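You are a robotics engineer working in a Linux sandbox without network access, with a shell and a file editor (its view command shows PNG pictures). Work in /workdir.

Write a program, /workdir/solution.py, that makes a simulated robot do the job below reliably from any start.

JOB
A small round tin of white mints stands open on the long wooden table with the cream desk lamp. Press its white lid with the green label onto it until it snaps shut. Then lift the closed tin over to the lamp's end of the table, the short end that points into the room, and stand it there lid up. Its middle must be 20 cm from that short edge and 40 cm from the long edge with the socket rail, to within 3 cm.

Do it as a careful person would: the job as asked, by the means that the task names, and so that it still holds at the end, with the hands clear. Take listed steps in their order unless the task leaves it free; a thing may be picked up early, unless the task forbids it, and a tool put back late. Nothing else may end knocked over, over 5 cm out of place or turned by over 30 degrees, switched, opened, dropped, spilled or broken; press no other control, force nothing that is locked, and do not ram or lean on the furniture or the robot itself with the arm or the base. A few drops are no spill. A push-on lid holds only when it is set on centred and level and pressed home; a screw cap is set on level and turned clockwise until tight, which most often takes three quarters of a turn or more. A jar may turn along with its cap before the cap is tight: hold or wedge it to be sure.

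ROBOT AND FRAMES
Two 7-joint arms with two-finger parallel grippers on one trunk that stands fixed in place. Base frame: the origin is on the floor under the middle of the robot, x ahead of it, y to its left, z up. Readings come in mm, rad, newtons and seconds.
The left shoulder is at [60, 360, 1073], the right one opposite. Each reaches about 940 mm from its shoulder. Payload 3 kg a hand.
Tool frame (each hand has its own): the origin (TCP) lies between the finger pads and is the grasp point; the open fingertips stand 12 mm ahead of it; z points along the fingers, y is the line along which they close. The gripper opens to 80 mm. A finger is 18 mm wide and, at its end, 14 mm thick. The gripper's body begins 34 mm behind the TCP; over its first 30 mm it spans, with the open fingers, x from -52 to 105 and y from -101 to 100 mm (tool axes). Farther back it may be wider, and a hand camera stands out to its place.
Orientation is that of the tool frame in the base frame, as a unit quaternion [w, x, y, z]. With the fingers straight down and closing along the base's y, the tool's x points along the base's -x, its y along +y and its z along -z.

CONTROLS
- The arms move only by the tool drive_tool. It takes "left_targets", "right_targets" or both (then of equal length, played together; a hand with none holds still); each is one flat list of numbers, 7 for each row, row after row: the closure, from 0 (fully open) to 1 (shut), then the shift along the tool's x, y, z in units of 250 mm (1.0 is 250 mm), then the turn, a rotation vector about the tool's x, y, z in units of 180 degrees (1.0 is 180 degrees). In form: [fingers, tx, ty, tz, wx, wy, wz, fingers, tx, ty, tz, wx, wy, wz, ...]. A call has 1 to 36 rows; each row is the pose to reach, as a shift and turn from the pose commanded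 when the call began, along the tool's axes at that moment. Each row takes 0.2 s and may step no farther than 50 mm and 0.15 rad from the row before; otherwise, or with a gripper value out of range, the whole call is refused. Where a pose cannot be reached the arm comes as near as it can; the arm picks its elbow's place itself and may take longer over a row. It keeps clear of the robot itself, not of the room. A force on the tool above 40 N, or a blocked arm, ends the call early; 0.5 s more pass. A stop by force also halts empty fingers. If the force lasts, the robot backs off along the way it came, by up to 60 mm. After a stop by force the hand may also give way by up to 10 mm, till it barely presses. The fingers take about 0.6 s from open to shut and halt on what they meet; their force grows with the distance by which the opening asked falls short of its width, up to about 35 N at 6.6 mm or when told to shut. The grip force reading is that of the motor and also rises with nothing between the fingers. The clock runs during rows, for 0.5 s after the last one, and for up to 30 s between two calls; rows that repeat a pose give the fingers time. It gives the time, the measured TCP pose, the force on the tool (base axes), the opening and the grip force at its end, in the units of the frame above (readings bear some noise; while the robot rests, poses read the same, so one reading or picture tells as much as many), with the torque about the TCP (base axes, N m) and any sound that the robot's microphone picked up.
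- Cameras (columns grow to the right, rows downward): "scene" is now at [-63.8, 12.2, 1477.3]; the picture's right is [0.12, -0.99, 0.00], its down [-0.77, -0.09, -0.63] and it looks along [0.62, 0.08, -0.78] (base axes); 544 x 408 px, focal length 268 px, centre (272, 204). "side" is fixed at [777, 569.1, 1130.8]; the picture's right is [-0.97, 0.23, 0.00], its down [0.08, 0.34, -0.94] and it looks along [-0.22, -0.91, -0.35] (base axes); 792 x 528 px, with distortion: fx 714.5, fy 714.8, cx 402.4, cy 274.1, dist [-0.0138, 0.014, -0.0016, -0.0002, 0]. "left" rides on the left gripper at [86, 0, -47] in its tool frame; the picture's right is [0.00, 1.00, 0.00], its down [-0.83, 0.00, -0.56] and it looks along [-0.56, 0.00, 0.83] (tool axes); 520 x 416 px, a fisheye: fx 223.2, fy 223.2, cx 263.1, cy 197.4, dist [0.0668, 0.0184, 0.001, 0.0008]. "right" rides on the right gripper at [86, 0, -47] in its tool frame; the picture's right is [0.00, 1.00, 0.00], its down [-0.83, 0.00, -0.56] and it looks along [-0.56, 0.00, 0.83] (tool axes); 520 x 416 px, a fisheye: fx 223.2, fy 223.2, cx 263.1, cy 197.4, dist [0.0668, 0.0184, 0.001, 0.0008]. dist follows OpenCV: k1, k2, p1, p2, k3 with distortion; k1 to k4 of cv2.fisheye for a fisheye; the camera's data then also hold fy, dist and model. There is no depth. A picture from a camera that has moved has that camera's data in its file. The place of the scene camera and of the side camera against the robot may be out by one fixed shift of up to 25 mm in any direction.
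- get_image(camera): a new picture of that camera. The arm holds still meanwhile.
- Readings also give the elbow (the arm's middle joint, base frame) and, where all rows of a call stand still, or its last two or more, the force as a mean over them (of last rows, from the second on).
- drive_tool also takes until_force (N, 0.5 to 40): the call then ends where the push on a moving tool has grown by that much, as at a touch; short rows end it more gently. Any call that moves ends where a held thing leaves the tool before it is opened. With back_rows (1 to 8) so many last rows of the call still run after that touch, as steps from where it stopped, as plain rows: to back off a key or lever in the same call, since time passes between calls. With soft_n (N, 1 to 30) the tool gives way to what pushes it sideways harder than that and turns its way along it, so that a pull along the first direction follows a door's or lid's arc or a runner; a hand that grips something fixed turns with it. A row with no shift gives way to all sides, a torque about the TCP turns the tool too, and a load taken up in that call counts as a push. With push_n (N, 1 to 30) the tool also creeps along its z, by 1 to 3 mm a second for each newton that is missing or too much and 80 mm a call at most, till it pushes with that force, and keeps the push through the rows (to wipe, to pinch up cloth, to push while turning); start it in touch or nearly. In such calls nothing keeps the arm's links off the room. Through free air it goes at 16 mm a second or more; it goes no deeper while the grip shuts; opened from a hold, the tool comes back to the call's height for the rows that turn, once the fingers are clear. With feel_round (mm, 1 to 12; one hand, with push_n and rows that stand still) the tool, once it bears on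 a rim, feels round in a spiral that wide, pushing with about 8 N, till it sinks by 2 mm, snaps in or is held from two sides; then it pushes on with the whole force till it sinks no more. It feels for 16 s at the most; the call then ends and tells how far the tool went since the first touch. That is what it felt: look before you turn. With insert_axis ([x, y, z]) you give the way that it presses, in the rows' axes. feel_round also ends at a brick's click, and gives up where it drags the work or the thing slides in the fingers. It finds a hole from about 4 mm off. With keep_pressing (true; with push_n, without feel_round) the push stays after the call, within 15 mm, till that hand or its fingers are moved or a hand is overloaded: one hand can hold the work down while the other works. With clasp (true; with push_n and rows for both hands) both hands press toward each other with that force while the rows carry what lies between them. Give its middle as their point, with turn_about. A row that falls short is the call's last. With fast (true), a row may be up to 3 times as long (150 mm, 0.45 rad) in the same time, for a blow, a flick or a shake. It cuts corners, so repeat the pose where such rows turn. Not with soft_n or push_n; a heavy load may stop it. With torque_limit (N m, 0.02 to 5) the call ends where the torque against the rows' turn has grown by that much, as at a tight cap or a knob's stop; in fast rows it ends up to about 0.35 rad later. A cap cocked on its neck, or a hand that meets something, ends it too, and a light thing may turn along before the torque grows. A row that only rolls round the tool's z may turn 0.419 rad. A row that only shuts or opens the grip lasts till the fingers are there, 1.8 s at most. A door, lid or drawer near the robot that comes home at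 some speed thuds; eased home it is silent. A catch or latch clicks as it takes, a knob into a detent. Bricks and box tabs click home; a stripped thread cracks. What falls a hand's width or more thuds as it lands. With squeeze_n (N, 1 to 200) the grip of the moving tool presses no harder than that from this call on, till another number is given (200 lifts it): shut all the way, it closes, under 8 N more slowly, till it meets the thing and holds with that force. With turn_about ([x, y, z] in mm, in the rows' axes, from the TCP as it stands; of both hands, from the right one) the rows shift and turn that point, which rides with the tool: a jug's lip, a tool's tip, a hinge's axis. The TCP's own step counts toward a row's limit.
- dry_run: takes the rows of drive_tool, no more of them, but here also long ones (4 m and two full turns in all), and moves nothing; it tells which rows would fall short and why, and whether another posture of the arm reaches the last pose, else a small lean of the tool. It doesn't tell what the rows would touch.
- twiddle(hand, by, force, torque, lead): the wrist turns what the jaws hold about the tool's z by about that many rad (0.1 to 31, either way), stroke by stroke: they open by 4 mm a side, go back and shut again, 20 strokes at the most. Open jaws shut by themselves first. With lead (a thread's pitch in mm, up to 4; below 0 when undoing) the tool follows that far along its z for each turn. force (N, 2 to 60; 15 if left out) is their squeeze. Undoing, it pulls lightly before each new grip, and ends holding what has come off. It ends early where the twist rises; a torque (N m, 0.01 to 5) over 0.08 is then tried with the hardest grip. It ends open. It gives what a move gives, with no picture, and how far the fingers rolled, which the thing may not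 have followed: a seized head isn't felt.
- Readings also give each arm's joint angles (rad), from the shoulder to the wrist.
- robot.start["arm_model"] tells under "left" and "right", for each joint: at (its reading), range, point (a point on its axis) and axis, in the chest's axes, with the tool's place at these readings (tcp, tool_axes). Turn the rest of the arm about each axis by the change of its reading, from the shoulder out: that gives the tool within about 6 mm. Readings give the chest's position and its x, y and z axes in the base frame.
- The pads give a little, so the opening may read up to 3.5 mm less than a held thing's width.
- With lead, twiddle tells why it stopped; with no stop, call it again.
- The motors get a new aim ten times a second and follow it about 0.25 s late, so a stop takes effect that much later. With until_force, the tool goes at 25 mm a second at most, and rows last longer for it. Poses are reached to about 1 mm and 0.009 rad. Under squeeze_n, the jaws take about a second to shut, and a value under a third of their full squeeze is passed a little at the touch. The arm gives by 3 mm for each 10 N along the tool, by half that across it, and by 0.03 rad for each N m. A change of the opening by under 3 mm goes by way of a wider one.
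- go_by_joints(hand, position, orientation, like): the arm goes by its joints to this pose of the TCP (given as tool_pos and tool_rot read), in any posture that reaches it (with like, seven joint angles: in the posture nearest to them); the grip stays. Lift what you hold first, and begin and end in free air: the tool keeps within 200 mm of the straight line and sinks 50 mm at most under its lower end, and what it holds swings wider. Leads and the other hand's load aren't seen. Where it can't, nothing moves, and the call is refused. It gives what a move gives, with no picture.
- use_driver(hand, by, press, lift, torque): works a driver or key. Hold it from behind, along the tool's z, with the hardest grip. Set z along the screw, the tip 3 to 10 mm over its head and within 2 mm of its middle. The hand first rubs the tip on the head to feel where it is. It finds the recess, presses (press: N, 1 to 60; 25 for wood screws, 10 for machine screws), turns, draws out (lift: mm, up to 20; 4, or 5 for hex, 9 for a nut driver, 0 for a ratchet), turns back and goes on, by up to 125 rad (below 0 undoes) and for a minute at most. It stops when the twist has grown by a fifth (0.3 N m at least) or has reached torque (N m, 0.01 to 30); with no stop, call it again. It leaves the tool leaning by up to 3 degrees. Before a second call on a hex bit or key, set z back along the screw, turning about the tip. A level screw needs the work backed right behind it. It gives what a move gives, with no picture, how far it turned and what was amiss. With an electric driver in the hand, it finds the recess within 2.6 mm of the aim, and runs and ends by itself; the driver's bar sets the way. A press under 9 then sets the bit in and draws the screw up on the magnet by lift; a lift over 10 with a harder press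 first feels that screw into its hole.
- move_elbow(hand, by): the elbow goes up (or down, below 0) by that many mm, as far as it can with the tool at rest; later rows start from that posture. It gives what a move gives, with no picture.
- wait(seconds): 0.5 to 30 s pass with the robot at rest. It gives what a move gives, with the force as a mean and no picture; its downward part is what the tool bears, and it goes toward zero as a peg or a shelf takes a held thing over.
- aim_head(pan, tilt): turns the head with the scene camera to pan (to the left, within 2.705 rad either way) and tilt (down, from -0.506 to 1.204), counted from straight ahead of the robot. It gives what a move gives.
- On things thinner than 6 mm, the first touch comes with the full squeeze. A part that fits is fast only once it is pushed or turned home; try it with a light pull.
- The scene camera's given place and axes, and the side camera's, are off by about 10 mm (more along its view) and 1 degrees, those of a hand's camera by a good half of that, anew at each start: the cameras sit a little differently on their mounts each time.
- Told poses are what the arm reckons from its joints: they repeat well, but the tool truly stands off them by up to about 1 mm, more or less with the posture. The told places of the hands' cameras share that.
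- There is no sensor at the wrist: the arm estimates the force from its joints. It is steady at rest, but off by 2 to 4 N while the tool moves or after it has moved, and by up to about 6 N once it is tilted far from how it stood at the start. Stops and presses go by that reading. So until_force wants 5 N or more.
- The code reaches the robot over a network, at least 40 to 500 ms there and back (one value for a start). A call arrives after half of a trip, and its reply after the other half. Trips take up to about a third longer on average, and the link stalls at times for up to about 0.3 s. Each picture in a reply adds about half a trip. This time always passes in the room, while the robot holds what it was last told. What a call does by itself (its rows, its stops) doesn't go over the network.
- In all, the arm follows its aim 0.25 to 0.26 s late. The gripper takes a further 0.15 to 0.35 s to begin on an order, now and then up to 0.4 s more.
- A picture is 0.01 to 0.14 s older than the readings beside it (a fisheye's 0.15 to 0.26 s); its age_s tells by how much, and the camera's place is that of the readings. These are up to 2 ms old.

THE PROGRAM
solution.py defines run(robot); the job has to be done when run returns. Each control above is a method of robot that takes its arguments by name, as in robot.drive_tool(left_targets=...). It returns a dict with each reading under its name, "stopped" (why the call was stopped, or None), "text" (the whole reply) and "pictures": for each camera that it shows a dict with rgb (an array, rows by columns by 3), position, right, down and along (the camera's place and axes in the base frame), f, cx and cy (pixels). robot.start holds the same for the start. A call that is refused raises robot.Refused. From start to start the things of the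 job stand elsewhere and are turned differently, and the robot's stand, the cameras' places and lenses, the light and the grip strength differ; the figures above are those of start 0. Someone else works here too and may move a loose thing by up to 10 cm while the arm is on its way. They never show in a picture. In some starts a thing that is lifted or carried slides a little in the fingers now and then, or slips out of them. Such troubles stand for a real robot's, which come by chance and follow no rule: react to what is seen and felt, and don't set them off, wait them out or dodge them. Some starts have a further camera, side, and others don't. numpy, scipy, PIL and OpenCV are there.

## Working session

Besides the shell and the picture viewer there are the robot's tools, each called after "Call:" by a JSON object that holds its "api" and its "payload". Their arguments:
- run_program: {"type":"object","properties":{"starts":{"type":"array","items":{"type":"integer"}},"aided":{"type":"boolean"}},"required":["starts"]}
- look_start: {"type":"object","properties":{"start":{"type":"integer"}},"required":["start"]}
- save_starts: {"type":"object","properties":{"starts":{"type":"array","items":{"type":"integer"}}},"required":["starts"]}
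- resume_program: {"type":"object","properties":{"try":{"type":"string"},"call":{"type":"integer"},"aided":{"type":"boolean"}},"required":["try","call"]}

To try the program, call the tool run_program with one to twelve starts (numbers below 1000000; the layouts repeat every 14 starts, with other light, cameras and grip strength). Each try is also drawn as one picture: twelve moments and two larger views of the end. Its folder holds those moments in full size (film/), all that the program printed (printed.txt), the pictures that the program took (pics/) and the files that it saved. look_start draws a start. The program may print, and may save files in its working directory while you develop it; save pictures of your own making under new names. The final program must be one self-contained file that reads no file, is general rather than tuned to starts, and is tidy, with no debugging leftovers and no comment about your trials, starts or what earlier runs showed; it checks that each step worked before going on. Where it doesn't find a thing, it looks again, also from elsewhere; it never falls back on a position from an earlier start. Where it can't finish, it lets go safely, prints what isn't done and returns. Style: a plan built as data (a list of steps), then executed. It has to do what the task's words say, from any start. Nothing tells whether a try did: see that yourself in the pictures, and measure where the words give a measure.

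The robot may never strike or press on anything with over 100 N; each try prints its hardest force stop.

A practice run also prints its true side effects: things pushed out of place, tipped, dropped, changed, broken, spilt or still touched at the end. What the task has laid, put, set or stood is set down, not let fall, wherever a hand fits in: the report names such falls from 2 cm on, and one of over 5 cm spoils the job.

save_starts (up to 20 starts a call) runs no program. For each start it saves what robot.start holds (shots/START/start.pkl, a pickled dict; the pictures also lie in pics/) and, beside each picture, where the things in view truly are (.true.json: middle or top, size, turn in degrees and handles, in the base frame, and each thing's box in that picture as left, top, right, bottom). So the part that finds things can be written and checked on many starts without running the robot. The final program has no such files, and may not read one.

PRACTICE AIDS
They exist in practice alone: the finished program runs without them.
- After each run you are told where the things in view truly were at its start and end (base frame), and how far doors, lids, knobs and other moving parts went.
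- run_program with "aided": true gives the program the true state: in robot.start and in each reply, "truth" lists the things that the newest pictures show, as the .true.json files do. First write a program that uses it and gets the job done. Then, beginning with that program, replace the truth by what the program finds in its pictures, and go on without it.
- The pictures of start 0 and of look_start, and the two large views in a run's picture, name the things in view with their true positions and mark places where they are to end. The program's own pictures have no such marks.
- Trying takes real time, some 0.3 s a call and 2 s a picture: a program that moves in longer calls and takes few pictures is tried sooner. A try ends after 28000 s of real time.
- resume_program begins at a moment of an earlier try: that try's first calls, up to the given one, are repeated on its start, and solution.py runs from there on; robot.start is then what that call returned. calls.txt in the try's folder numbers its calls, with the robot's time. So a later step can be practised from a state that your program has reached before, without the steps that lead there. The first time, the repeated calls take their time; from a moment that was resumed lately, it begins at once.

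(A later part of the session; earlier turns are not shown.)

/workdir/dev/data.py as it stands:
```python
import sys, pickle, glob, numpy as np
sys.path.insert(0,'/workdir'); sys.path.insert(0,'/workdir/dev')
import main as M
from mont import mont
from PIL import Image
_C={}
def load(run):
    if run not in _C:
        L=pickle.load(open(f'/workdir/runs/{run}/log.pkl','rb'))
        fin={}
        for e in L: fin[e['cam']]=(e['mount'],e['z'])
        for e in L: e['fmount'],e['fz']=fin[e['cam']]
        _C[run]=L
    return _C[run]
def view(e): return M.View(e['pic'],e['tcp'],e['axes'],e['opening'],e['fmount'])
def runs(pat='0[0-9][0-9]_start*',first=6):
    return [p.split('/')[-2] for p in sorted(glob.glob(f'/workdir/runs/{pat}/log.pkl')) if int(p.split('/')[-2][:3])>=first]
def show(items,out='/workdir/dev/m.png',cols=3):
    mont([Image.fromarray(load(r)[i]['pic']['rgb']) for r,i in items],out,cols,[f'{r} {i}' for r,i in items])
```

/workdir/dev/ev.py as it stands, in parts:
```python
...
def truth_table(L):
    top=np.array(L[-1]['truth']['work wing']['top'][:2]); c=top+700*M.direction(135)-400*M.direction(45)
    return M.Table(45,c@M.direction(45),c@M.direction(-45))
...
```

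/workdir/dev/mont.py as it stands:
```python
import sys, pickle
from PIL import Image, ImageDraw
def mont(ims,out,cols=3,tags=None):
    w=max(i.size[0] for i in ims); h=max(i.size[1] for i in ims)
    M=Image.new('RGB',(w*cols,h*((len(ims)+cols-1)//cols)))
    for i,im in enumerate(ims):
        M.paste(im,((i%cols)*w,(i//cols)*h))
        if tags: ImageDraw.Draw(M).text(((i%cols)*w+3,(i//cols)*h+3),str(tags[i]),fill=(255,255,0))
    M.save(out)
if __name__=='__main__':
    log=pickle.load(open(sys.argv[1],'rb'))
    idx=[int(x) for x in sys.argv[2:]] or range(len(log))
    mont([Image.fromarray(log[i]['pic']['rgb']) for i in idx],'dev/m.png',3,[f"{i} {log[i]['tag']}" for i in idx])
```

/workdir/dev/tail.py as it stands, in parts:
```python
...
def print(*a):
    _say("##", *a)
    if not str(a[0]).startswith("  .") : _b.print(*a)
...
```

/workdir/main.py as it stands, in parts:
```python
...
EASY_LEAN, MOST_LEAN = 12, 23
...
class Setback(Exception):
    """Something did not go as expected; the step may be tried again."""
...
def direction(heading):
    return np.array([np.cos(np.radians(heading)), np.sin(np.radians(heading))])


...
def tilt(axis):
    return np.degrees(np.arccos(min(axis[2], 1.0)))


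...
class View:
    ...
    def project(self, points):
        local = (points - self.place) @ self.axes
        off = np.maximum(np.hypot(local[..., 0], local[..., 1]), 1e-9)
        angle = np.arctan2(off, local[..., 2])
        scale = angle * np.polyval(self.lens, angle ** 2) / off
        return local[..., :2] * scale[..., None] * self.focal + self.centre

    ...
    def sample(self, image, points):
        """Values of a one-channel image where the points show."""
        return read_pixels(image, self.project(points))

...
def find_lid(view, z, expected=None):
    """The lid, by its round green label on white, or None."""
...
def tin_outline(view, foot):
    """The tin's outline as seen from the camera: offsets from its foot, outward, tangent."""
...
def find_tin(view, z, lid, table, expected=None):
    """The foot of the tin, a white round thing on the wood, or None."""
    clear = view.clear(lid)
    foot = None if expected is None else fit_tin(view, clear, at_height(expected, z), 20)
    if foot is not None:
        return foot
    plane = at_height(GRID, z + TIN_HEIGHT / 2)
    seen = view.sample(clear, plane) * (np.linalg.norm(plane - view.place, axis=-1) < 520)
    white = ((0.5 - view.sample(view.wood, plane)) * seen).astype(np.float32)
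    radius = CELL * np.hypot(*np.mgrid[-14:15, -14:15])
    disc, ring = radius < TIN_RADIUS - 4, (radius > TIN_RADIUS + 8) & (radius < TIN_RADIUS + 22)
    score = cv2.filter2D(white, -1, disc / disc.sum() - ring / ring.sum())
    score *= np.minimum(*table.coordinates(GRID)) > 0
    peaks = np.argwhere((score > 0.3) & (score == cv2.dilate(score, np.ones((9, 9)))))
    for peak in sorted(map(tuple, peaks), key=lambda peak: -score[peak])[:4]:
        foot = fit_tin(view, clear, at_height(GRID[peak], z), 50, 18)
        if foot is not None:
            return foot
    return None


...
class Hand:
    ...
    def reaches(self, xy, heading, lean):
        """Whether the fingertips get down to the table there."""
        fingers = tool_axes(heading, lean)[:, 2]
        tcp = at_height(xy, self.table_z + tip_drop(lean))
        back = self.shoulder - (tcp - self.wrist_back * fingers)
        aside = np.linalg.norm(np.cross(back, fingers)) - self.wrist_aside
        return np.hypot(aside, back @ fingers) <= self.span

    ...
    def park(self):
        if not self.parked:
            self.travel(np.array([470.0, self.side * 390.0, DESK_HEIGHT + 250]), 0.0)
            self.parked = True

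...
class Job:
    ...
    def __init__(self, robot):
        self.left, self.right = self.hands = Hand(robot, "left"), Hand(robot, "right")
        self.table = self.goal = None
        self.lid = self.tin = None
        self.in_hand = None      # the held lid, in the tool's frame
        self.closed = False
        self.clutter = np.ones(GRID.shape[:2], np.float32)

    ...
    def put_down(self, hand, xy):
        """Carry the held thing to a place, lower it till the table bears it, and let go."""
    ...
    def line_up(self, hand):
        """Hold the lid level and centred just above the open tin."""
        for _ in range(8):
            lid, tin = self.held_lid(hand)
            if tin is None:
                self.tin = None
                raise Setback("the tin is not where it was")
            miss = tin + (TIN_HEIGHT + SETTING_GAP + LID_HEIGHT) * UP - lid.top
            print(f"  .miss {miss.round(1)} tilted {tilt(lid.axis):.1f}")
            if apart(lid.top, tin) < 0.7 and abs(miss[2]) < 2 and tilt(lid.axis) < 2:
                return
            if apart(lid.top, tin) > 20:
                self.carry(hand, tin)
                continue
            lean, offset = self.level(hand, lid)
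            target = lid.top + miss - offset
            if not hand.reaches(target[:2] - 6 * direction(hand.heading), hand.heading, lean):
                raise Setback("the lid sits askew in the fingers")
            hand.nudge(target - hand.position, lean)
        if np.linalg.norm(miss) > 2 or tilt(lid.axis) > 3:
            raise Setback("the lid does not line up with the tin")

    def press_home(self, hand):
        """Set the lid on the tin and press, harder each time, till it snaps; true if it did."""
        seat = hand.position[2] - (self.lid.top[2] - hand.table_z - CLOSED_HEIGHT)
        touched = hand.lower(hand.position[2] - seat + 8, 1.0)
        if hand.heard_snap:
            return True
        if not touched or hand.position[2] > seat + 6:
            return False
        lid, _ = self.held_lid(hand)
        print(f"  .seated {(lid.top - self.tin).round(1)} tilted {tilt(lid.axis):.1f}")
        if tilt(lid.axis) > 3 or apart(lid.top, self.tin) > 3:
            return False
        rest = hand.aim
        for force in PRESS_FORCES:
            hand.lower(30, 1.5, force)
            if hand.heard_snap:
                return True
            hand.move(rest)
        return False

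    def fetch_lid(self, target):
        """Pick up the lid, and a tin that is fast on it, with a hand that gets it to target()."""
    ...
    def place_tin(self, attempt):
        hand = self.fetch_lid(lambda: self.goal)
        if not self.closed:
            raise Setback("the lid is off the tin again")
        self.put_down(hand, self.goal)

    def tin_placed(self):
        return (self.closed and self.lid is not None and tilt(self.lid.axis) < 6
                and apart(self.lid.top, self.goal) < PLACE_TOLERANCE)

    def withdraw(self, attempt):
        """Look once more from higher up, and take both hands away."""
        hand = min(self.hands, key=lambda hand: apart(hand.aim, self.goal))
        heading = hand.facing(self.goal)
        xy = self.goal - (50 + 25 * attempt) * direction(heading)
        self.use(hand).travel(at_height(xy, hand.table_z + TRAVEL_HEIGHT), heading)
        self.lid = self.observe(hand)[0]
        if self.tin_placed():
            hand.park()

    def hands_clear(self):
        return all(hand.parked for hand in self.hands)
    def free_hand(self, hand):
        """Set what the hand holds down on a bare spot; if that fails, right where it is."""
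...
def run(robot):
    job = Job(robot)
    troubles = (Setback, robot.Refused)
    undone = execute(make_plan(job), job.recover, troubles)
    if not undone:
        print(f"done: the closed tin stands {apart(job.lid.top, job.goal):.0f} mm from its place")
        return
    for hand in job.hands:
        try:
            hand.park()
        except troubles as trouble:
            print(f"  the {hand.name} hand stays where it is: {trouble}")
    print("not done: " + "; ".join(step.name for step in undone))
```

```bash
cd /workdir; python3 - <<'EOF'
s = open("main.py").read()
def rep(a, b):
    global s
    assert s.count(a) == 1, a
    s = s.replace(a, b)
rep('''            print(f"  .miss {miss.round(1)} tilted {tilt(lid.axis):.1f}")\n''', '')
rep('''        print(f"  .seated {(lid.top - self.tin).round(1)} tilted {tilt(lid.axis):.1f}")\n''', '')
rep('''            if not hand.reaches(target[:2] - 6 * direction(hand.heading), hand.heading, lean):
                raise Setback("the lid sits askew in the fingers")
''', '''            reached = hand.reaches(target[:2] - 6 * direction(hand.heading), hand.heading, lean)
            if tilt(lid.axis) > EASY_LEAN or not reached:
                raise Setback("the lid sits askew in the fingers")
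''')
rep('''        self.closed = False
        self.clutter =''', '''        self.closed = self.set_down = False
        self.clutter =''')
rep('''        hand = self.fetch_lid(lambda: self.goal)
        if not self.closed:
            raise Setback("the lid is off the tin again")
        self.put_down(hand, self.goal)

    def tin_placed(self):
        return (self.closed and self.lid is not None and tilt(self.lid.axis) < 6
''', '''        self.set_down = False
        hand = self.fetch_lid(lambda: self.goal)
        if not self.closed:
            raise Setback("the lid is off the tin again")
        self.put_down(hand, self.goal)
        self.set_down = True

    def tin_placed(self):
        return (self.closed and self.set_down and self.lid is not None and tilt(self.lid.axis) < 6
''')
rep('''    troubles = (Setback, robot.Refused)
''', '''    troubles = (Setback, robot.Refused, ValueError)      # ValueError: a fit that breaks down
''')
rep('''        try:
            hand.park()
''', '''        try:
            job.free_hand(hand)
            hand.park()
''')
open("main.py", "w").write(s)
EOF
python3 -m pyflakes main.py 2>&1 | head; awk 'length > 104' main.py | head; cat dev/ev.py | head -60; time python3 dev/ev.py 9 2>&1 | tail -40
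```

```text
python3.13: No module named pyflakes
    step = view.sample(view.pale, points - gap * outward) - view.sample(view.pale, points + gap * outward)
from data import *
import time, multiprocessing as mp, sys
def truth_table(L):
    top=np.array(L[-1]['truth']['work wing']['top'][:2]); c=top+700*M.direction(135)-400*M.direction(45)
    return M.Table(45,c@M.direction(45),c@M.direction(-45))
def one(r):
    L=load(r); T=truth_table(L); out=[]
    for i,e in enumerate(L):
        v=view(e); z=e['fz']; t0=time.process_time()
        lid=M.find_lid(v,z); t1=time.process_time()
        tl=e['truth'].get('mint tin lid'); tt=e['truth'].get('mint tin')
        tin=M.find_tin(v,z,lid,T); t2=time.process_time()
        tin2=M.find_tin(v,z,lid,T,np.array(tt['centre'])+[3,-4,0]) if tt else None
        d=dict(r=r,i=i,lid=lid,tin=tin,tin2=tin2,tl=tl,tt=tt,dt=(t1-t0,t2-t1),place=v.place,z=z,grip=e['grip'],tcp=e['tcp'],fl='mint tin lid' in e['fresh'],ft='mint tin' in e['fresh'])
        if tl: d['lidseen']=v.sample(v.clear(),np.array(tl['centre'])+[0,0,3.5]+27*M.spokes(M.UP)).mean()
        if tt: d['tinseen']=v.sample(v.clear(lid),np.array(tt['centre'])+34*M.spokes(M.UP)).mean()
        out.append(d)
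    return out
if __name__=='__main__':
    first=int(sys.argv[1]) if len(sys.argv)>1 else 6
    with mp.Pool(4) as p: R=sum(p.map(one,runs(first=first)),[])
    pickle.dump(R,open('ev.pkl','wb'))
    print(len(R),'views; time',np.mean([d['dt'] for d in R],0).round(2),np.max([d['dt'] for d in R],0).round(2))
    ups=[]
    for d in R:
        tl,tt=d['tl'],d['tt']; tag=(d['r'],d['i'])
        if tl:
            dist=np.linalg.norm(d['place']-tl['centre'])
            if d['lid'] is None and d['lidseen']>0.9 and dist<380 and d['fl']: print('lid miss',tag,int(dist))
            if d['lid'] is not None and np.linalg.norm(d['lid'].top-tl['centre']-[0,0,3.5])>4+0.025*dist: print('lid off',tag,int(dist),d['lid'].top.round(),tl['centre'],d['fl'])
        if tt:
            dist=np.linalg.norm(d['place']-tt['centre']); standing=tt['foot_top_z'][0]<=751
            covered=tl and M.apart(tl['centre'],tt['centre'])<20
            if d['tin'] is None and d['tinseen']>0.9 and dist<380 and standing and not covered and d['ft']: print('tin miss',tag,int(dist),d['tin2'] is not None)
            for k in('tin','tin2'):
                if d[k] is not None and (M.apart(d[k],tt['centre'])>3+0.02*dist or not standing): print(k,'off',tag,int(dist),d[k].round(),tt['centre'])
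            if covered and standing and d['grip']==1 and tl['centre'][2]>778:
                if d['tin2'] is None or d['lid'] is None: print('lineup miss',tag)
                else:
                    err=(d['lid'].top-d['tin2'])[:2]-(np.array(tl['centre'])-tt['centre'])[:2]; f=M.unit((d['tcp']-d['place'])[:2])
                    ups.append((err@f,err@[-f[1],f[0]]))
    print('line-up error fwd,side',len(ups),np.mean(ups,0).round(2),np.std(ups,0).round(2))
994 views; time [0.12 0.1 ] [1.01 0.19]
tin miss ('009_start12', 20) 230 False
tin miss ('009_start12', 21) 233 False
lid miss ('009_start14', 12) 373
lid miss ('009_start15', 3) 370
tin off ('009_start17', 1) 415 [ 834. -213.  751.] [670.0, -83.0, 760.0]
lid miss ('009_start17', 3) 374
lid miss ('009_start23', 3) 372
lid miss ('009_start26', 3) 369
lid miss ('009_start26', 12) 371
tin miss ('009_start26', 20) 231 False
tin miss ('009_start26', 21) 235 False
lid miss ('009_start5', 3) 367
lid miss ('010_start30', 12) 367
lineup miss ('010_start34', 21)
lid miss ('010_start35', 3) 374
lid miss ('010_start35', 4) 376
lid miss ('010_start41', 3) 373
lid miss ('011_start42', 12) 376
tin off ('011_start42', 22) 112 [ 930. -148.  752.] [672.0, -257.0, 760.0]
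lid miss ('011_start43', 3) 374
lid miss ('011_start43', 12) 372
lid miss ('011_start44', 3) 376
lineup miss ('011_start44', 22)
lid miss ('011_start45', 3) 369
lid miss ('011_start45', 4) 379
lid miss ('011_start46', 3) 370
lid miss ('011_start46', 4) 377
lid miss ('011_start47', 3) 374
lid miss ('011_start48', 3) 376
tin off ('011_start50', 1) 399 [ 798. -247.  751.] [595.0, -49.0, 760.0]
lid miss ('011_start50', 3) 373
lid miss ('011_start50', 4) 376
lid miss ('011_start50', 12) 376
lid miss ('011_start52', 21) 95
lineup miss ('011_start52', 21)
lid miss ('011_start53', 12) 375
lineup miss ('011_start53', 22)
lid miss ('011_start55', 12) 369
line-up error fwd,side 86 [0.15 0.16] [0.56 0.53]
real	3m6.743s
user	5m44.184s
sys	0m25.628s
```

```bash
cd /workdir/dev; cat > e10.py <<'EOF'
from data import *
import cv2
from ev import truth_table
ims=[]
for r,i in [('011_start42',22),('011_start52',21),('010_start34',21),('009_start12',20)]:
    L=load(r); e=L[i]; v=view(e); z=e['fz']; T=truth_table(L)
    lid=M.find_lid(v,z); tin=M.find_tin(v,z,lid,T)
    im=np.ascontiguousarray(e['pic']['rgb']).copy()
    if tin is not None:
        for p in v.project(tin+M.tin_outline(v,tin)[0])[::3]: cv2.circle(im,tuple(int(a) for a in p),1,(255,0,0),-1)
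    ims.append(Image.fromarray(im))
mont(ims,'m.png',2,['a','b','c','d'])
EOF
python3 e10.py
```

```text
(no output)
```

View /workdir/dev/m.png

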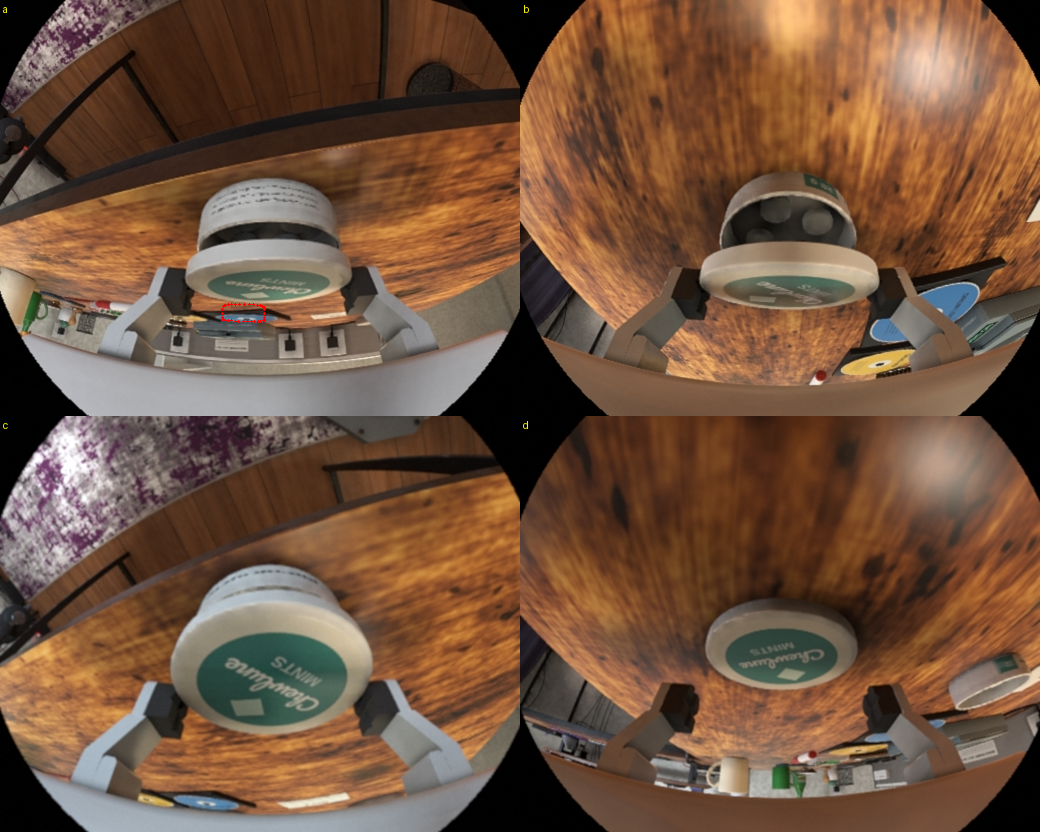

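```bash
cd /workdir; python3 - <<'EOF'
s = open("main.py").read()
def rep(a, b):
    global s
    assert s.count(a) == 1, a
    s = s.replace(a, b)
rep('''    seen = view.sample(clear, plane) * (np.linalg.norm(plane - view.place, axis=-1) < 520)
''', '''    within = min(520, 3 * (view.place[2] - z))
    seen = view.sample(clear, plane) * (np.linalg.norm(plane - view.place, axis=-1) < within)
''')
rep('''    step = view.sample(view.pale, points - gap * outward) - view.sample(view.pale, points + gap * outward)
''', '''    step = (view.sample(view.pale, points - gap * outward)
            - view.sample(view.pale, points + gap * outward))
''')
open("main.py", "w").write(s)
EOF
cd dev; python3 - <<'EOF'
from data import *
from ev import truth_table
for r,i in [('011_start42',22),('011_start47',17),('010_start39',17),('010_start31',18),('011_start48',21)]:
    L=load(r); e=L[i]; v=view(e); z=e['fz']; T=truth_table(L)
    lid=M.find_lid(v,z); print(r,i,M.find_tin(v,z,lid,T), e['tin'], e['truth']['mint tin']['centre'], round(v.place[2]-z))
EOF
cd ..; cp main.py solution.py; python3 -c "import solution"; grep -n "print(" solution.py; grep -n -i "truth\|open(\|pickle" solution.py
```

```text
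011_start42 22 None [ 672.80265479 -258.41488308  751.71615252] [672.0, -257.0, 760.0] 60
011_start47 17 [574.51120399  29.97897262 751.58218978] [574.51120399  29.97897262 751.58218978] [575.0, 29.0, 760.0] 82
010_start39 17 [660.9107007  -44.14825613 750.59093225] [660.9107007  -44.14825613 750.59093225] [661.0, -43.0, 760.0] 103
010_start31 18 [670.22018699 -81.93580968 751.34758869] [670.22018699 -81.93580968 751.34758869] [670.0, -83.0, 760.0] 92
011_start48 21 [ 553.38175671 -136.93056043  750.39365663] [ 553.38175671 -136.93056043  750.39365663] [553.0, -138.0, 760.0] 106
784:        print(f"  the tin is to stand at {self.goal.round()}")
1055:                print(f"  setback: {setback}")
1095:        print(step.name)
1099:            print(f"  setback: {trouble}")
1103:                print(f"  setback while recovering: {trouble}")
1113:        print(f"done: the closed tin stands {apart(job.lid.top, job.goal):.0f} mm from its place")
1120:            print(f"  the {hand.name} hand stays where it is: {trouble}")
1121:    print("not done: " + "; ".join(step.name for step in undone))
```

Call:
{"api": "run_program", "payload": {"starts": [1008,1009,1010,1011,1012,1013,1014,1015,1016,1017,1018,1019]}}

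```text
start 1008: the program ran to its end; ended at 247 s after 143 calls; force stops 0; side effects: none; picture: runs/012_start1008/film.png
truly, at the start (base frame, mm): mint tin middle [672.0, -257.0, 760.0], turned 67.0 degrees; work wing top [1153.0, -233.0, 750.0], turned -135.0 degrees; mint middle [656.0, -251.0, 757.0], turned 67.0 degrees; mint middle [666.0, -273.0, 757.0], turned 67.0 degrees; mint middle [678.0, -242.0, 757.0], turned 67.0 degrees; mint middle [688.0, -262.0, 757.0], turned 67.0 degrees; desk lamp middle [941.0, 262.0, 946.0], turned -45.0 degrees; session card middle [933.0, 85.0, 751.0], turned -43.0 degrees; lamp switch middle [944.0, 265.0, 774.0], turned to -12.0 degrees (shut -12.0, open 12.0); mint tin lid middle [849.0, -283.0, 753.0], turned -135.0 degrees
truly, at the end (base frame, mm): mint tin middle [797.0, 122.0, 760.0], turned 131.0 degrees; work wing top [1153.0, -233.0, 750.0], turned -135.0 degrees
truly, parts that move: lamp switch turns from -12 (shut) to 12 (open) degrees: -12 at the start, -12 to -12 on the way, -12 at the end; disc player play key slides from 0 (shut) to 2 (open) mm: -0 at the start, -0 to -0 on the way, -0 at the end; disc player next key slides from 0 (shut) to 2 (open) mm: -0 at the start, -0 to -0 on the way, -0 at the end; disc player stop key slides from 0 (shut) to 2 (open) mm: -0 at the start, -0 to -0 on the way, -0 at the end; disc player lid turns from 0 (shut) to 100 (open) degrees: -0 at the start, -0 to -0 on the way, -0 at the end
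find the table
calibrate the left camera
measure where the tin is to stand
  the tin is to stand at [798. 121.]
calibrate the right camera
find the tin and its lid
press the lid onto the tin till it snaps
stand the closed tin at the lamp's end
  setback: the thing slipped out of the fingers
stand the closed tin at the lamp's end
take the hands clear
done: the closed tin stands 0 mm from its place

start 1009: the program ran to its end; ended at 214 s after 141 calls; force stops 0; side effects: none; picture: runs/012_start1009/film.png
truly, at the start (base frame, mm): mint tin middle [516.0, -1.0, 760.0], turned -31.0 degrees; work wing top [1117.0, -198.0, 750.0], turned -135.0 degrees; desk lamp middle [905.0, 297.0, 946.0], turned -45.0 degrees; lamp switch middle [908.0, 300.0, 774.0], turned to -12.0 degrees (shut -12.0, open 12.0); mint middle [525.0, 13.0, 757.0], turned -31.0 degrees; mint middle [501.0, 7.0, 757.0], turned -31.0 degrees; mint middle [531.0, -10.0, 757.0], turned -31.0 degrees; session card middle [898.0, 120.0, 751.0], turned -43.0 degrees; mint middle [509.0, -17.0, 757.0], turned -31.0 degrees; mint tin lid middle [813.0, -247.0, 753.0], turned -135.0 degrees
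truly, at the end (base frame, mm): mint tin middle [762.0, 158.0, 760.0], turned -19.0 degrees; work wing top [1117.0, -198.0, 750.0], turned -135.0 degrees; mint middle [746.0, 162.0, 757.0], turned -19.0 degrees; mint tin lid middle [762.0, 158.0, 769.0], turned -103.0 degrees; mint middle [767.0, 174.0, 757.0], turned -19.0 degrees
truly, parts that move: lamp switch turns from -12 (shut) to 12 (open) degrees: -12 at the start, -12 to -12 on the way, -12 at the end; disc player play key slides from 0 (shut) to 2 (open) mm: -0 at the start, -0 to -0 on the way, -0 at the end; disc player next key slides from 0 (shut) to 2 (open) mm: -0 at the start, -0 to -0 on the way, -0 at the end; disc player stop key slides from 0 (shut) to 2 (open) mm: -0 at the start, -0 to -0 on the way, -0 at the end; disc player lid turns from 0 (shut) to 100 (open) degrees: -0 at the start, -0 to -0 on the way, -0 at the end
find the table
calibrate the left camera
measure where the tin is to stand
  the tin is to stand at [762. 158.]
calibrate the right camera
find the tin and its lid
press the lid onto the tin till it snaps
  setback: the thing slipped out of the fingers
press the lid onto the tin till it snaps
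stand the closed tin at the lamp's end
take the hands clear
done: the closed tin stands 1 mm from its place

start 1010: the program ran to its end; ended at 180 s after 104 calls; force stops 0; side effects: none; picture: runs/012_start1010/film.png
truly, at the start (base frame, mm): mint tin middle [576.0, 37.0, 760.0], turned 21.0 degrees; work wing top [1082.0, -233.0, 750.0], turned -135.0 degrees; desk lamp middle [870.0, 262.0, 946.0], turned -45.0 degrees; mint middle [569.0, 53.0, 757.0], turned 21.0 degrees; mint middle [591.0, 43.0, 757.0], turned 21.0 degrees; mint middle [560.0, 30.0, 757.0], turned 21.0 degrees; mint middle [583.0, 22.0, 757.0], turned 21.0 degrees; lamp switch middle [873.0, 265.0, 774.0], turned to -12.0 degrees (shut -12.0, open 12.0); session card middle [863.0, 85.0, 751.0], turned -43.0 degrees; mint tin lid middle [778.0, -283.0, 753.0], turned -135.0 degrees
truly, at the end (base frame, mm): mint tin middle [728.0, 125.0, 760.0], turned 42.0 degrees; work wing top [1082.0, -233.0, 750.0], turned -135.0 degrees; mint middle [716.0, 137.0, 757.0], turned 42.0 degrees; mint tin lid middle [728.0, 125.0, 769.0], turned -8.0 degrees; mint middle [716.0, 113.0, 757.0], turned 42.0 degrees; desk lamp middle [870.0, 262.0, 946.0], turned -45.0 degrees
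truly, parts that move: lamp switch turns from -12 (shut) to 12 (open) degrees: -12 at the start, -12 to -12 on the way, -12 at the end; disc player play key slides from 0 (shut) to 2 (open) mm: -0 at the start, -0 to -0 on the way, -0 at the end; disc player next key slides from 0 (shut) to 2 (open) mm: -0 at the start, -0 to -0 on the way, -0 at the end; disc player stop key slides from 0 (shut) to 2 (open) mm: -0 at the start, -0 to -0 on the way, -0 at the end; disc player lid turns from 0 (shut) to 100 (open) degrees: -0 at the start, -0 to -0 on the way, -0 at the end
find the table
calibrate the left camera
measure where the tin is to stand
  the tin is to stand at [727. 126.]
calibrate the right camera
find the tin and its lid
press the lid onto the tin till it snaps
stand the closed tin at the lamp's end
take the hands clear
done: the closed tin stands 1 mm from its place

start 1011: the program ran to its end; ended at 160 s after 103 calls; force stops 0; side effects: none; picture: runs/012_start1011/film.png
truly, at the start (base frame, mm): mint tin middle [670.0, -83.0, 760.0], turned -59.0 degrees; work wing top [1153.0, -162.0, 750.0], turned -135.0 degrees; mint middle [679.0, -98.0, 757.0], turned -59.0 degrees; mint middle [657.0, -93.0, 757.0], turned -59.0 degrees; mint middle [685.0, -74.0, 757.0], turned -59.0 degrees; mint middle [661.0, -69.0, 757.0], turned -59.0 degrees; mint tin lid middle [849.0, -212.0, 753.0], turned -135.0 degrees
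truly, at the end (base frame, mm): mint tin middle [798.0, 195.0, 760.0], turned -35.0 degrees; work wing top [1153.0, -162.0, 750.0], turned -135.0 degrees; mint middle [783.0, 204.0, 757.0], turned -35.0 degrees; mint tin lid middle [798.0, 195.0, 769.0], turned -54.0 degrees
truly, parts that move: lamp switch turns from -12 (shut) to 12 (open) degrees: -12 at the start, -12 to -12 on the way, -12 at the end; disc player play key slides from 0 (shut) to 2 (open) mm: -0 at the start, -0 to -0 on the way, -0 at the end; disc player next key slides from 0 (shut) to 2 (open) mm: -0 at the start, -0 to -0 on the way, -0 at the end; disc player stop key slides from 0 (shut) to 2 (open) mm: -0 at the start, -0 to -0 on the way, -0 at the end
find the table
calibrate the left camera
measure where the tin is to stand
  the tin is to stand at [797. 196.]
calibrate the right camera
find the tin and its lid
press the lid onto the tin till it snaps
stand the closed tin at the lamp's end
take the hands clear
done: the closed tin stands 0 mm from its place

start 1012: the program ran to its end; ended at 172 s after 103 calls; force stops 0; side effects: none; picture: runs/012_start1012/film.png
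truly, at the start (base frame, mm): mint tin middle [568.0, 6.0, 760.0], turned -39.0 degrees; work wing top [1082.0, -162.0, 750.0], turned -135.0 degrees; mint middle [578.0, 20.0, 757.0], turned -39.0 degrees; mint middle [554.0, 16.0, 757.0], turned -39.0 degrees; mint middle [581.0, -4.0, 757.0], turned -39.0 degrees; mint middle [558.0, -8.0, 757.0], turned -39.0 degrees; mint tin lid middle [778.0, -212.0, 753.0], turned -135.0 degrees; desk lamp middle [870.0, 333.0, 946.0], turned -45.0 degrees; session card middle [863.0, 156.0, 751.0], turned -43.0 degrees; lamp switch middle [873.0, 336.0, 774.0], turned to -12.0 degrees (shut -12.0, open 12.0)
truly, at the end (base frame, mm): mint tin middle [728.0, 195.0, 760.0], turned -58.0 degrees; work wing top [1082.0, -162.0, 750.0], turned -135.0 degrees; mint middle [718.0, 208.0, 757.0], turned -58.0 degrees; mint tin lid middle [728.0, 195.0, 769.0], turned -130.0 degrees; mint middle [714.0, 184.0, 757.0], turned -58.0 degrees; desk lamp middle [870.0, 333.0, 946.0], turned -45.0 degrees
truly, parts that move: lamp switch turns from -12 (shut) to 12 (open) degrees: -12 at the start, -12 to -12 on the way, -12 at the end; disc player play key slides from 0 (shut) to 2 (open) mm: -0 at the start, -0 to -0 on the way, -0 at the end; disc player next key slides from 0 (shut) to 2 (open) mm: -0 at the start, -0 to -0 on the way, -0 at the end; disc player stop key slides from 0 (shut) to 2 (open) mm: -0 at the start, -0 to -0 on the way, -0 at the end; disc player lid turns from 0 (shut) to 100 (open) degrees: -0 at the start, -0 to -0 on the way, -0 at the end
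find the table
calibrate the left camera
measure where the tin is to stand
  the tin is to stand at [728. 196.]
calibrate the right camera
find the tin and its lid
press the lid onto the tin till it snaps
stand the closed tin at the lamp's end
take the hands clear
done: the closed tin stands 0 mm from its place

start 1013: the program ran to its end; ended at 180 s after 127 calls; force stops 0; side effects: none; picture: runs/012_start1013/film.png
truly, at the start (base frame, mm): mint tin middle [575.0, 29.0, 760.0], turned 160.0 degrees; work wing top [1153.0, -162.0, 750.0], turned -135.0 degrees; mint middle [559.0, 35.0, 757.0], turned 160.0 degrees; mint middle [579.0, 46.0, 757.0], turned 160.0 degrees; mint middle [569.0, 13.0, 757.0], turned 160.0 degrees; mint middle [591.0, 24.0, 757.0], turned 160.0 degrees
truly, at the end (base frame, mm): mint tin middle [798.0, 195.0, 760.0], turned 129.0 degrees; work wing top [1153.0, -162.0, 750.0], turned -135.0 degrees; mint middle [787.0, 208.0, 757.0], turned 129.0 degrees; mint tin lid middle [798.0, 195.0, 769.0], turned -114.0 degrees; mint middle [785.0, 183.0, 757.0], turned 129.0 degrees
truly, parts that move: lamp switch turns from -12 (shut) to 12 (open) degrees: -12 at the start, -12 to -12 on the way, -12 at the end; disc player play key slides from 0 (shut) to 2 (open) mm: -0 at the start, -0 to -0 on the way, -0 at the end; disc player next key slides from 0 (shut) to 2 (open) mm: -0 at the start, -0 to -0 on the way, -0 at the end; disc player stop key slides from 0 (shut) to 2 (open) mm: -0 at the start, -0 to -0 on the way, -0 at the end; disc player lid turns from 0 (shut) to 100 (open) degrees: -0 at the start, -0 to -0 on the way, -0 at the end
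find the table
calibrate the left camera
measure where the tin is to stand
  the tin is to stand at [799. 194.]
calibrate the right camera
find the tin and its lid
press the lid onto the tin till it snaps
  setback: the thing slipped out of the fingers
press the lid onto the tin till it snaps
stand the closed tin at the lamp's end
take the hands clear
done: the closed tin stands 0 mm from its place

start 1014: the program ran to its end; ended at 176 s after 112 calls; force stops 0; side effects: none; picture: runs/012_start1014/film.png
truly, at the start (base frame, mm): mint tin middle [553.0, -138.0, 760.0], turned -37.0 degrees; work wing top [1117.0, -198.0, 750.0], turned -135.0 degrees; mint middle [544.0, -153.0, 757.0], turned -37.0 degrees; mint middle [567.0, -149.0, 757.0], turned -37.0 degrees; mint middle [539.0, -129.0, 757.0], turned -37.0 degrees; mint middle [563.0, -125.0, 757.0], turned -37.0 degrees; desk lamp middle [905.0, 297.0, 946.0], turned -45.0 degrees; mint tin lid middle [813.0, -247.0, 753.0], turned -135.0 degrees; lamp switch middle [908.0, 300.0, 774.0], turned to -12.0 degrees (shut -12.0, open 12.0); session card middle [898.0, 120.0, 751.0], turned -43.0 degrees
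truly, at the end (base frame, mm): mint tin middle [764.0, 160.0, 760.0], turned -8.0 degrees; work wing top [1117.0, -198.0, 750.0], turned -135.0 degrees; mint middle [747.0, 161.0, 757.0], turned -8.0 degrees; mint tin lid middle [764.0, 160.0, 769.0], turned -90.0 degrees
truly, parts that move: lamp switch turns from -12 (shut) to 12 (open) degrees: -12 at the start, -12 to -12 on the way, -12 at the end; disc player play key slides from 0 (shut) to 2 (open) mm: -0 at the start, -0 to -0 on the way, -0 at the end; disc player next key slides from 0 (shut) to 2 (open) mm: -0 at the start, -0 to -0 on the way, -0 at the end; disc player stop key slides from 0 (shut) to 2 (open) mm: -0 at the start, -0 to -0 on the way, -0 at the end; disc player lid turns from 0 (shut) to 100 (open) degrees: -0 at the start, -0 to -0 on the way, -0 at the end
find the table
calibrate the left camera
measure where the tin is to stand
  the tin is to stand at [765. 160.]
calibrate the right camera
find the tin and its lid
press the lid onto the tin till it snaps
stand the closed tin at the lamp's end
take the hands clear
done: the closed tin stands 1 mm from its place

start 1015: the program ran to its end; ended at 160 s after 104 calls; force stops 0; side effects: none; picture: runs/012_start1015/film.png
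truly, at the start (base frame, mm): mint tin middle [585.0, -43.0, 760.0], turned -58.0 degrees; work wing top [1117.0, -198.0, 750.0], turned -135.0 degrees; mint tin lid middle [813.0, -247.0, 753.0], turned -135.0 degrees; mint middle [575.0, -29.0, 757.0], turned -58.0 degrees; mint middle [599.0, -34.0, 757.0], turned -58.0 degrees; mint middle [594.0, -57.0, 757.0], turned -58.0 degrees; mint middle [571.0, -53.0, 757.0], turned -58.0 degrees; desk lamp middle [905.0, 297.0, 946.0], turned -45.0 degrees
truly, at the end (base frame, mm): mint tin middle [762.0, 159.0, 760.0], turned -87.0 degrees; work wing top [1117.0, -198.0, 750.0], turned -135.0 degrees; mint middle [760.0, 176.0, 757.0], turned -87.0 degrees; mint middle [745.0, 157.0, 757.0], turned -87.0 degrees; mint tin lid middle [762.0, 159.0, 769.0], turned -152.0 degrees
truly, parts that move: lamp switch turns from -12 (shut) to 12 (open) degrees: -12 at the start, -12 to -12 on the way, -12 at the end; disc player play key slides from 0 (shut) to 2 (open) mm: -0 at the start, -0 to -0 on the way, -0 at the end; disc player next key slides from 0 (shut) to 2 (open) mm: -0 at the start, -0 to -0 on the way, -0 at the end; disc player stop key slides from 0 (shut) to 2 (open) mm: -0 at the start, -0 to -0 on the way, -0 at the end; disc player lid turns from 0 (shut) to 100 (open) degrees: -0 at the start, -0 to -0 on the way, -0 at the end
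find the table
calibrate the left camera
measure where the tin is to stand
  the tin is to stand at [762. 158.]
calibrate the right camera
find the tin and its lid
press the lid onto the tin till it snaps
stand the closed tin at the lamp's end
take the hands clear
done: the closed tin stands 1 mm from its place

start 1016: the program ran to its end; ended at 172 s after 104 calls; force stops 0; side effects: none; picture: runs/012_start1016/film.png
truly, at the start (base frame, mm): mint tin middle [595.0, -49.0, 760.0], turned 67.0 degrees; work wing top [1117.0, -198.0, 750.0], turned -135.0 degrees; mint middle [601.0, -33.0, 757.0], turned 67.0 degrees; mint middle [579.0, -43.0, 757.0], turned 67.0 degrees; desk lamp middle [905.0, 297.0, 946.0], turned -45.0 degrees; mint middle [611.0, -54.0, 757.0], turned 67.0 degrees; mint middle [589.0, -65.0, 757.0], turned 67.0 degrees; lamp switch middle [908.0, 300.0, 774.0], turned to -12.0 degrees (shut -12.0, open 12.0); session card middle [898.0, 120.0, 751.0], turned -43.0 degrees; mint tin lid middle [813.0, -247.0, 753.0], turned -135.0 degrees
truly, at the end (base frame, mm): mint tin middle [764.0, 159.0, 760.0], turned 68.0 degrees; work wing top [1117.0, -198.0, 750.0], turned -135.0 degrees; mint middle [748.0, 165.0, 757.0], turned 68.0 degrees; mint tin lid middle [764.0, 159.0, 769.0], turned -112.0 degrees; mint middle [770.0, 175.0, 757.0], turned 68.0 degrees
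truly, parts that move: lamp switch turns from -12 (shut) to 12 (open) degrees: -12 at the start, -12 to -12 on the way, -12 at the end; disc player play key slides from 0 (shut) to 2 (open) mm: -0 at the start, -0 to -0 on the way, -0 at the end; disc player next key slides from 0 (shut) to 2 (open) mm: -0 at the start, -0 to -0 on the way, -0 at the end; disc player stop key slides from 0 (shut) to 2 (open) mm: -0 at the start, -0 to -0 on the way, -0 at the end; disc player lid turns from 0 (shut) to 100 (open) degrees: -0 at the start, -0 to -0 on the way, -0 at the end
find the table
calibrate the left camera
measure where the tin is to stand
  the tin is to stand at [763. 158.]
calibrate the right camera
find the tin and its lid
press the lid onto the tin till it snaps
stand the closed tin at the lamp's end
take the hands clear
done: the closed tin stands 0 mm from its place

start 1017: the program ran to its end; ended at 181 s after 128 calls; force stops 0; side effects: none; picture: runs/012_start1017/film.png
truly, at the start (base frame, mm): mint tin middle [788.0, 57.0, 760.0], turned 54.0 degrees; work wing top [1117.0, -198.0, 750.0], turned -135.0 degrees; mint middle [774.0, 67.0, 757.0], turned 54.0 degrees; mint middle [779.0, 43.0, 757.0], turned 54.0 degrees; mint middle [798.0, 71.0, 757.0], turned 54.0 degrees; mint tin lid middle [813.0, -247.0, 753.0], turned -135.0 degrees; mint middle [803.0, 49.0, 757.0], turned 54.0 degrees; desk lamp middle [905.0, 297.0, 946.0], turned -45.0 degrees; session card middle [898.0, 120.0, 751.0], turned -43.0 degrees; lamp switch middle [908.0, 300.0, 774.0], turned to -12.0 degrees (shut -12.0, open 12.0)
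truly, at the end (base frame, mm): mint tin middle [763.0, 159.0, 760.0], turned 21.0 degrees; work wing top [1117.0, -198.0, 750.0], turned -135.0 degrees; mint middle [755.0, 174.0, 757.0], turned 21.0 degrees; mint tin lid middle [763.0, 159.0, 769.0], turned -103.0 degrees; mint middle [778.0, 164.0, 757.0], turned 21.0 degrees
truly, parts that move: lamp switch turns from -12 (shut) to 12 (open) degrees: -12 at the start, -12 to -12 on the way, -12 at the end; disc player play key slides from 0 (shut) to 2 (open) mm: -0 at the start, -0 to -0 on the way, -0 at the end; disc player next key slides from 0 (shut) to 2 (open) mm: -0 at the start, -0 to -0 on the way, -0 at the end; disc player stop key slides from 0 (shut) to 2 (open) mm: -0 at the start, -0 to -0 on the way, -0 at the end; disc player lid turns from 0 (shut) to 100 (open) degrees: -0 at the start, -0 to -0 on the way, -0 at the end
find the table
calibrate the left camera
measure where the tin is to stand
  the tin is to stand at [763. 160.]
calibrate the right camera
find the tin and its lid
press the lid onto the tin till it snaps
stand the closed tin at the lamp's end
take the hands clear
done: the closed tin stands 0 mm from its place

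start 1018: the program ran to its end; ended at 161 s after 103 calls; force stops 0; side effects: none; picture: runs/012_start1018/film.png
truly, at the start (base frame, mm): mint tin middle [745.0, -49.0, 760.0], turned 156.0 degrees; work wing top [1082.0, -162.0, 750.0], turned -135.0 degrees; mint tin lid middle [778.0, -212.0, 753.0], turned -135.0 degrees; mint middle [738.0, -64.0, 757.0], turned 156.0 degrees; desk lamp middle [870.0, 333.0, 946.0], turned -45.0 degrees; mint middle [729.0, -42.0, 757.0], turned 156.0 degrees; mint middle [760.0, -55.0, 757.0], turned 156.0 degrees; mint middle [750.0, -33.0, 757.0], turned 156.0 degrees; session card middle [863.0, 156.0, 751.0], turned -43.0 degrees; lamp switch middle [873.0, 336.0, 774.0], turned to -12.0 degrees (shut -12.0, open 12.0)
truly, at the end (base frame, mm): mint tin middle [727.0, 196.0, 760.0], turned -98.0 degrees; work wing top [1082.0, -162.0, 750.0], turned -135.0 degrees; mint tin lid middle [727.0, 196.0, 769.0], turned 14.0 degrees; mint middle [728.0, 213.0, 757.0], turned -98.0 degrees; mint middle [725.0, 179.0, 757.0], turned -98.0 degrees; mint middle [744.0, 194.0, 757.0], turned -98.0 degrees; desk lamp middle [870.0, 333.0, 946.0], turned -45.0 degrees
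truly, parts that move: lamp switch turns from -12 (shut) to 12 (open) degrees: -12 at the start, -12 to -12 on the way, -12 at the end; disc player play key slides from 0 (shut) to 2 (open) mm: -0 at the start, -0 to -0 on the way, -0 at the end; disc player next key slides from 0 (shut) to 2 (open) mm: -0 at the start, -0 to -0 on the way, -0 at the end; disc player stop key slides from 0 (shut) to 2 (open) mm: -0 at the start, -0 to -0 on the way, -0 at the end; disc player lid turns from 0 (shut) to 100 (open) degrees: -0 at the start, -0 to -0 on the way, -0 at the end
find the table
calibrate the left camera
measure where the tin is to stand
  the tin is to stand at [728. 197.]
calibrate the right camera
find the tin and its lid
press the lid onto the tin till it snaps
stand the closed tin at the lamp's end
take the hands clear
done: the closed tin stands 0 mm from its place

start 1019: the program ran to its end; ended at 166 s after 105 calls; force stops 0; side effects: none; picture: runs/012_start1019/film.png
truly, at the start (base frame, mm): mint tin middle [661.0, -43.0, 760.0], turned 42.0 degrees; work wing top [1117.0, -269.0, 750.0], turned -135.0 degrees; mint middle [649.0, -31.0, 757.0], turned 42.0 degrees; mint middle [674.0, -32.0, 757.0], turned 42.0 degrees; mint middle [649.0, -55.0, 757.0], turned 42.0 degrees; mint middle [674.0, -55.0, 757.0], turned 42.0 degrees; desk lamp middle [905.0, 226.0, 946.0], turned -45.0 degrees; lamp switch middle [908.0, 230.0, 774.0], turned to -12.0 degrees (shut -12.0, open 12.0); session card middle [898.0, 49.0, 751.0], turned -43.0 degrees; mint tin lid middle [813.0, -318.0, 753.0], turned -135.0 degrees
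truly, at the end (base frame, mm): mint tin middle [763.0, 90.0, 760.0], turned 34.0 degrees; work wing top [1117.0, -269.0, 750.0], turned -135.0 degrees
truly, parts that move: lamp switch turns from -12 (shut) to 12 (open) degrees: -12 at the start, -12 to -12 on the way, -12 at the end; disc player play key slides from 0 (shut) to 2 (open) mm: -0 at the start, -0 to -0 on the way, -0 at the end; disc player next key slides from 0 (shut) to 2 (open) mm: -0 at the start, -0 to -0 on the way, -0 at the end; disc player stop key slides from 0 (shut) to 2 (open) mm: -0 at the start, -0 to -0 on the way, -0 at the end; disc player lid turns from 0 (shut) to 100 (open) degrees: -0 at the start, -0 to -0 on the way, -0 at the end
find the table
calibrate the left camera
measure where the tin is to stand
  the tin is to stand at [764.  90.]
calibrate the right camera
find the tin and its lid
press the lid onto the tin till it snaps
stand the closed tin at the lamp's end
take the hands clear
done: the closed tin stands 0 mm from its place
```

View /workdir/runs/012_start1008/film.png

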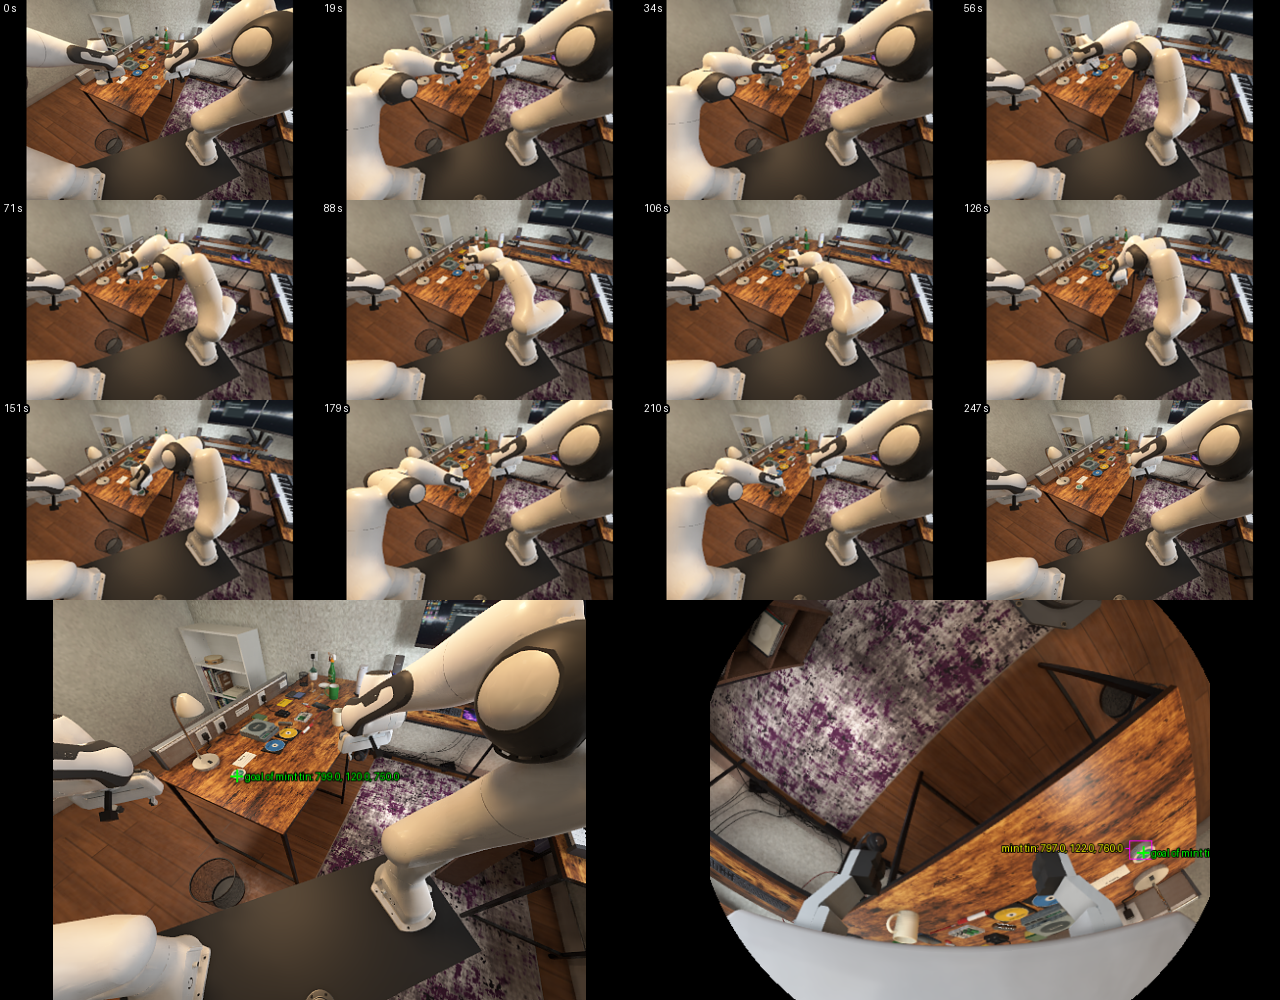

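```bash
cd /workdir; for d in runs/012_*; do echo -n "$d snaps: "; grep -ci "snap" $d/calls.txt; done; tail -5 runs/012_start1019/calls.txt | cut -c1-250; ls runs/012_start1019/pics | tail -4; ls runs/012_start1019/film; python3 - <<'EOF'
import sys, glob; sys.path.insert(0,'/workdir/dev')
from mont import mont
from PIL import Image
ds=sorted(glob.glob('/workdir/runs/012_*'))
ims=[Image.open(sorted(glob.glob(d+'/pics/*.png'))[-1]).convert('RGB').crop((130,60,390,290)) for d in ds]
mont(ims,'/workdir/dev/m.png',4,[d[-4:] for d in ds])
EOF
```

```text
runs/012_start1008 snaps: 0
runs/012_start1009 snaps: 0
runs/012_start1010 snaps: 0
runs/012_start1011 snaps: 0
runs/012_start1012 snaps: 0
runs/012_start1013 snaps: 0
runs/012_start1014 snaps: 0
runs/012_start1015 snaps: 0
runs/012_start1016 snaps: 0
runs/012_start1017 snaps: 0
runs/012_start1018 snaps: 0
runs/012_start1019 snaps: 0
101 159.0 s get_image
102 160.8 s drive_tool
103 162.0 s wait
104 162.3 s get_image
105 166.3 s drive_tool
124_left.json
124_left.png
127_left.json
127_left.png
00_0s.png
01_13s.png
02_33s.png
03_46s.png
04_60s.png
05_74s.png
06_90s.png
07_102s.png
08_115s.png
09_129s.png
10_155s.png
11_166s.png
```

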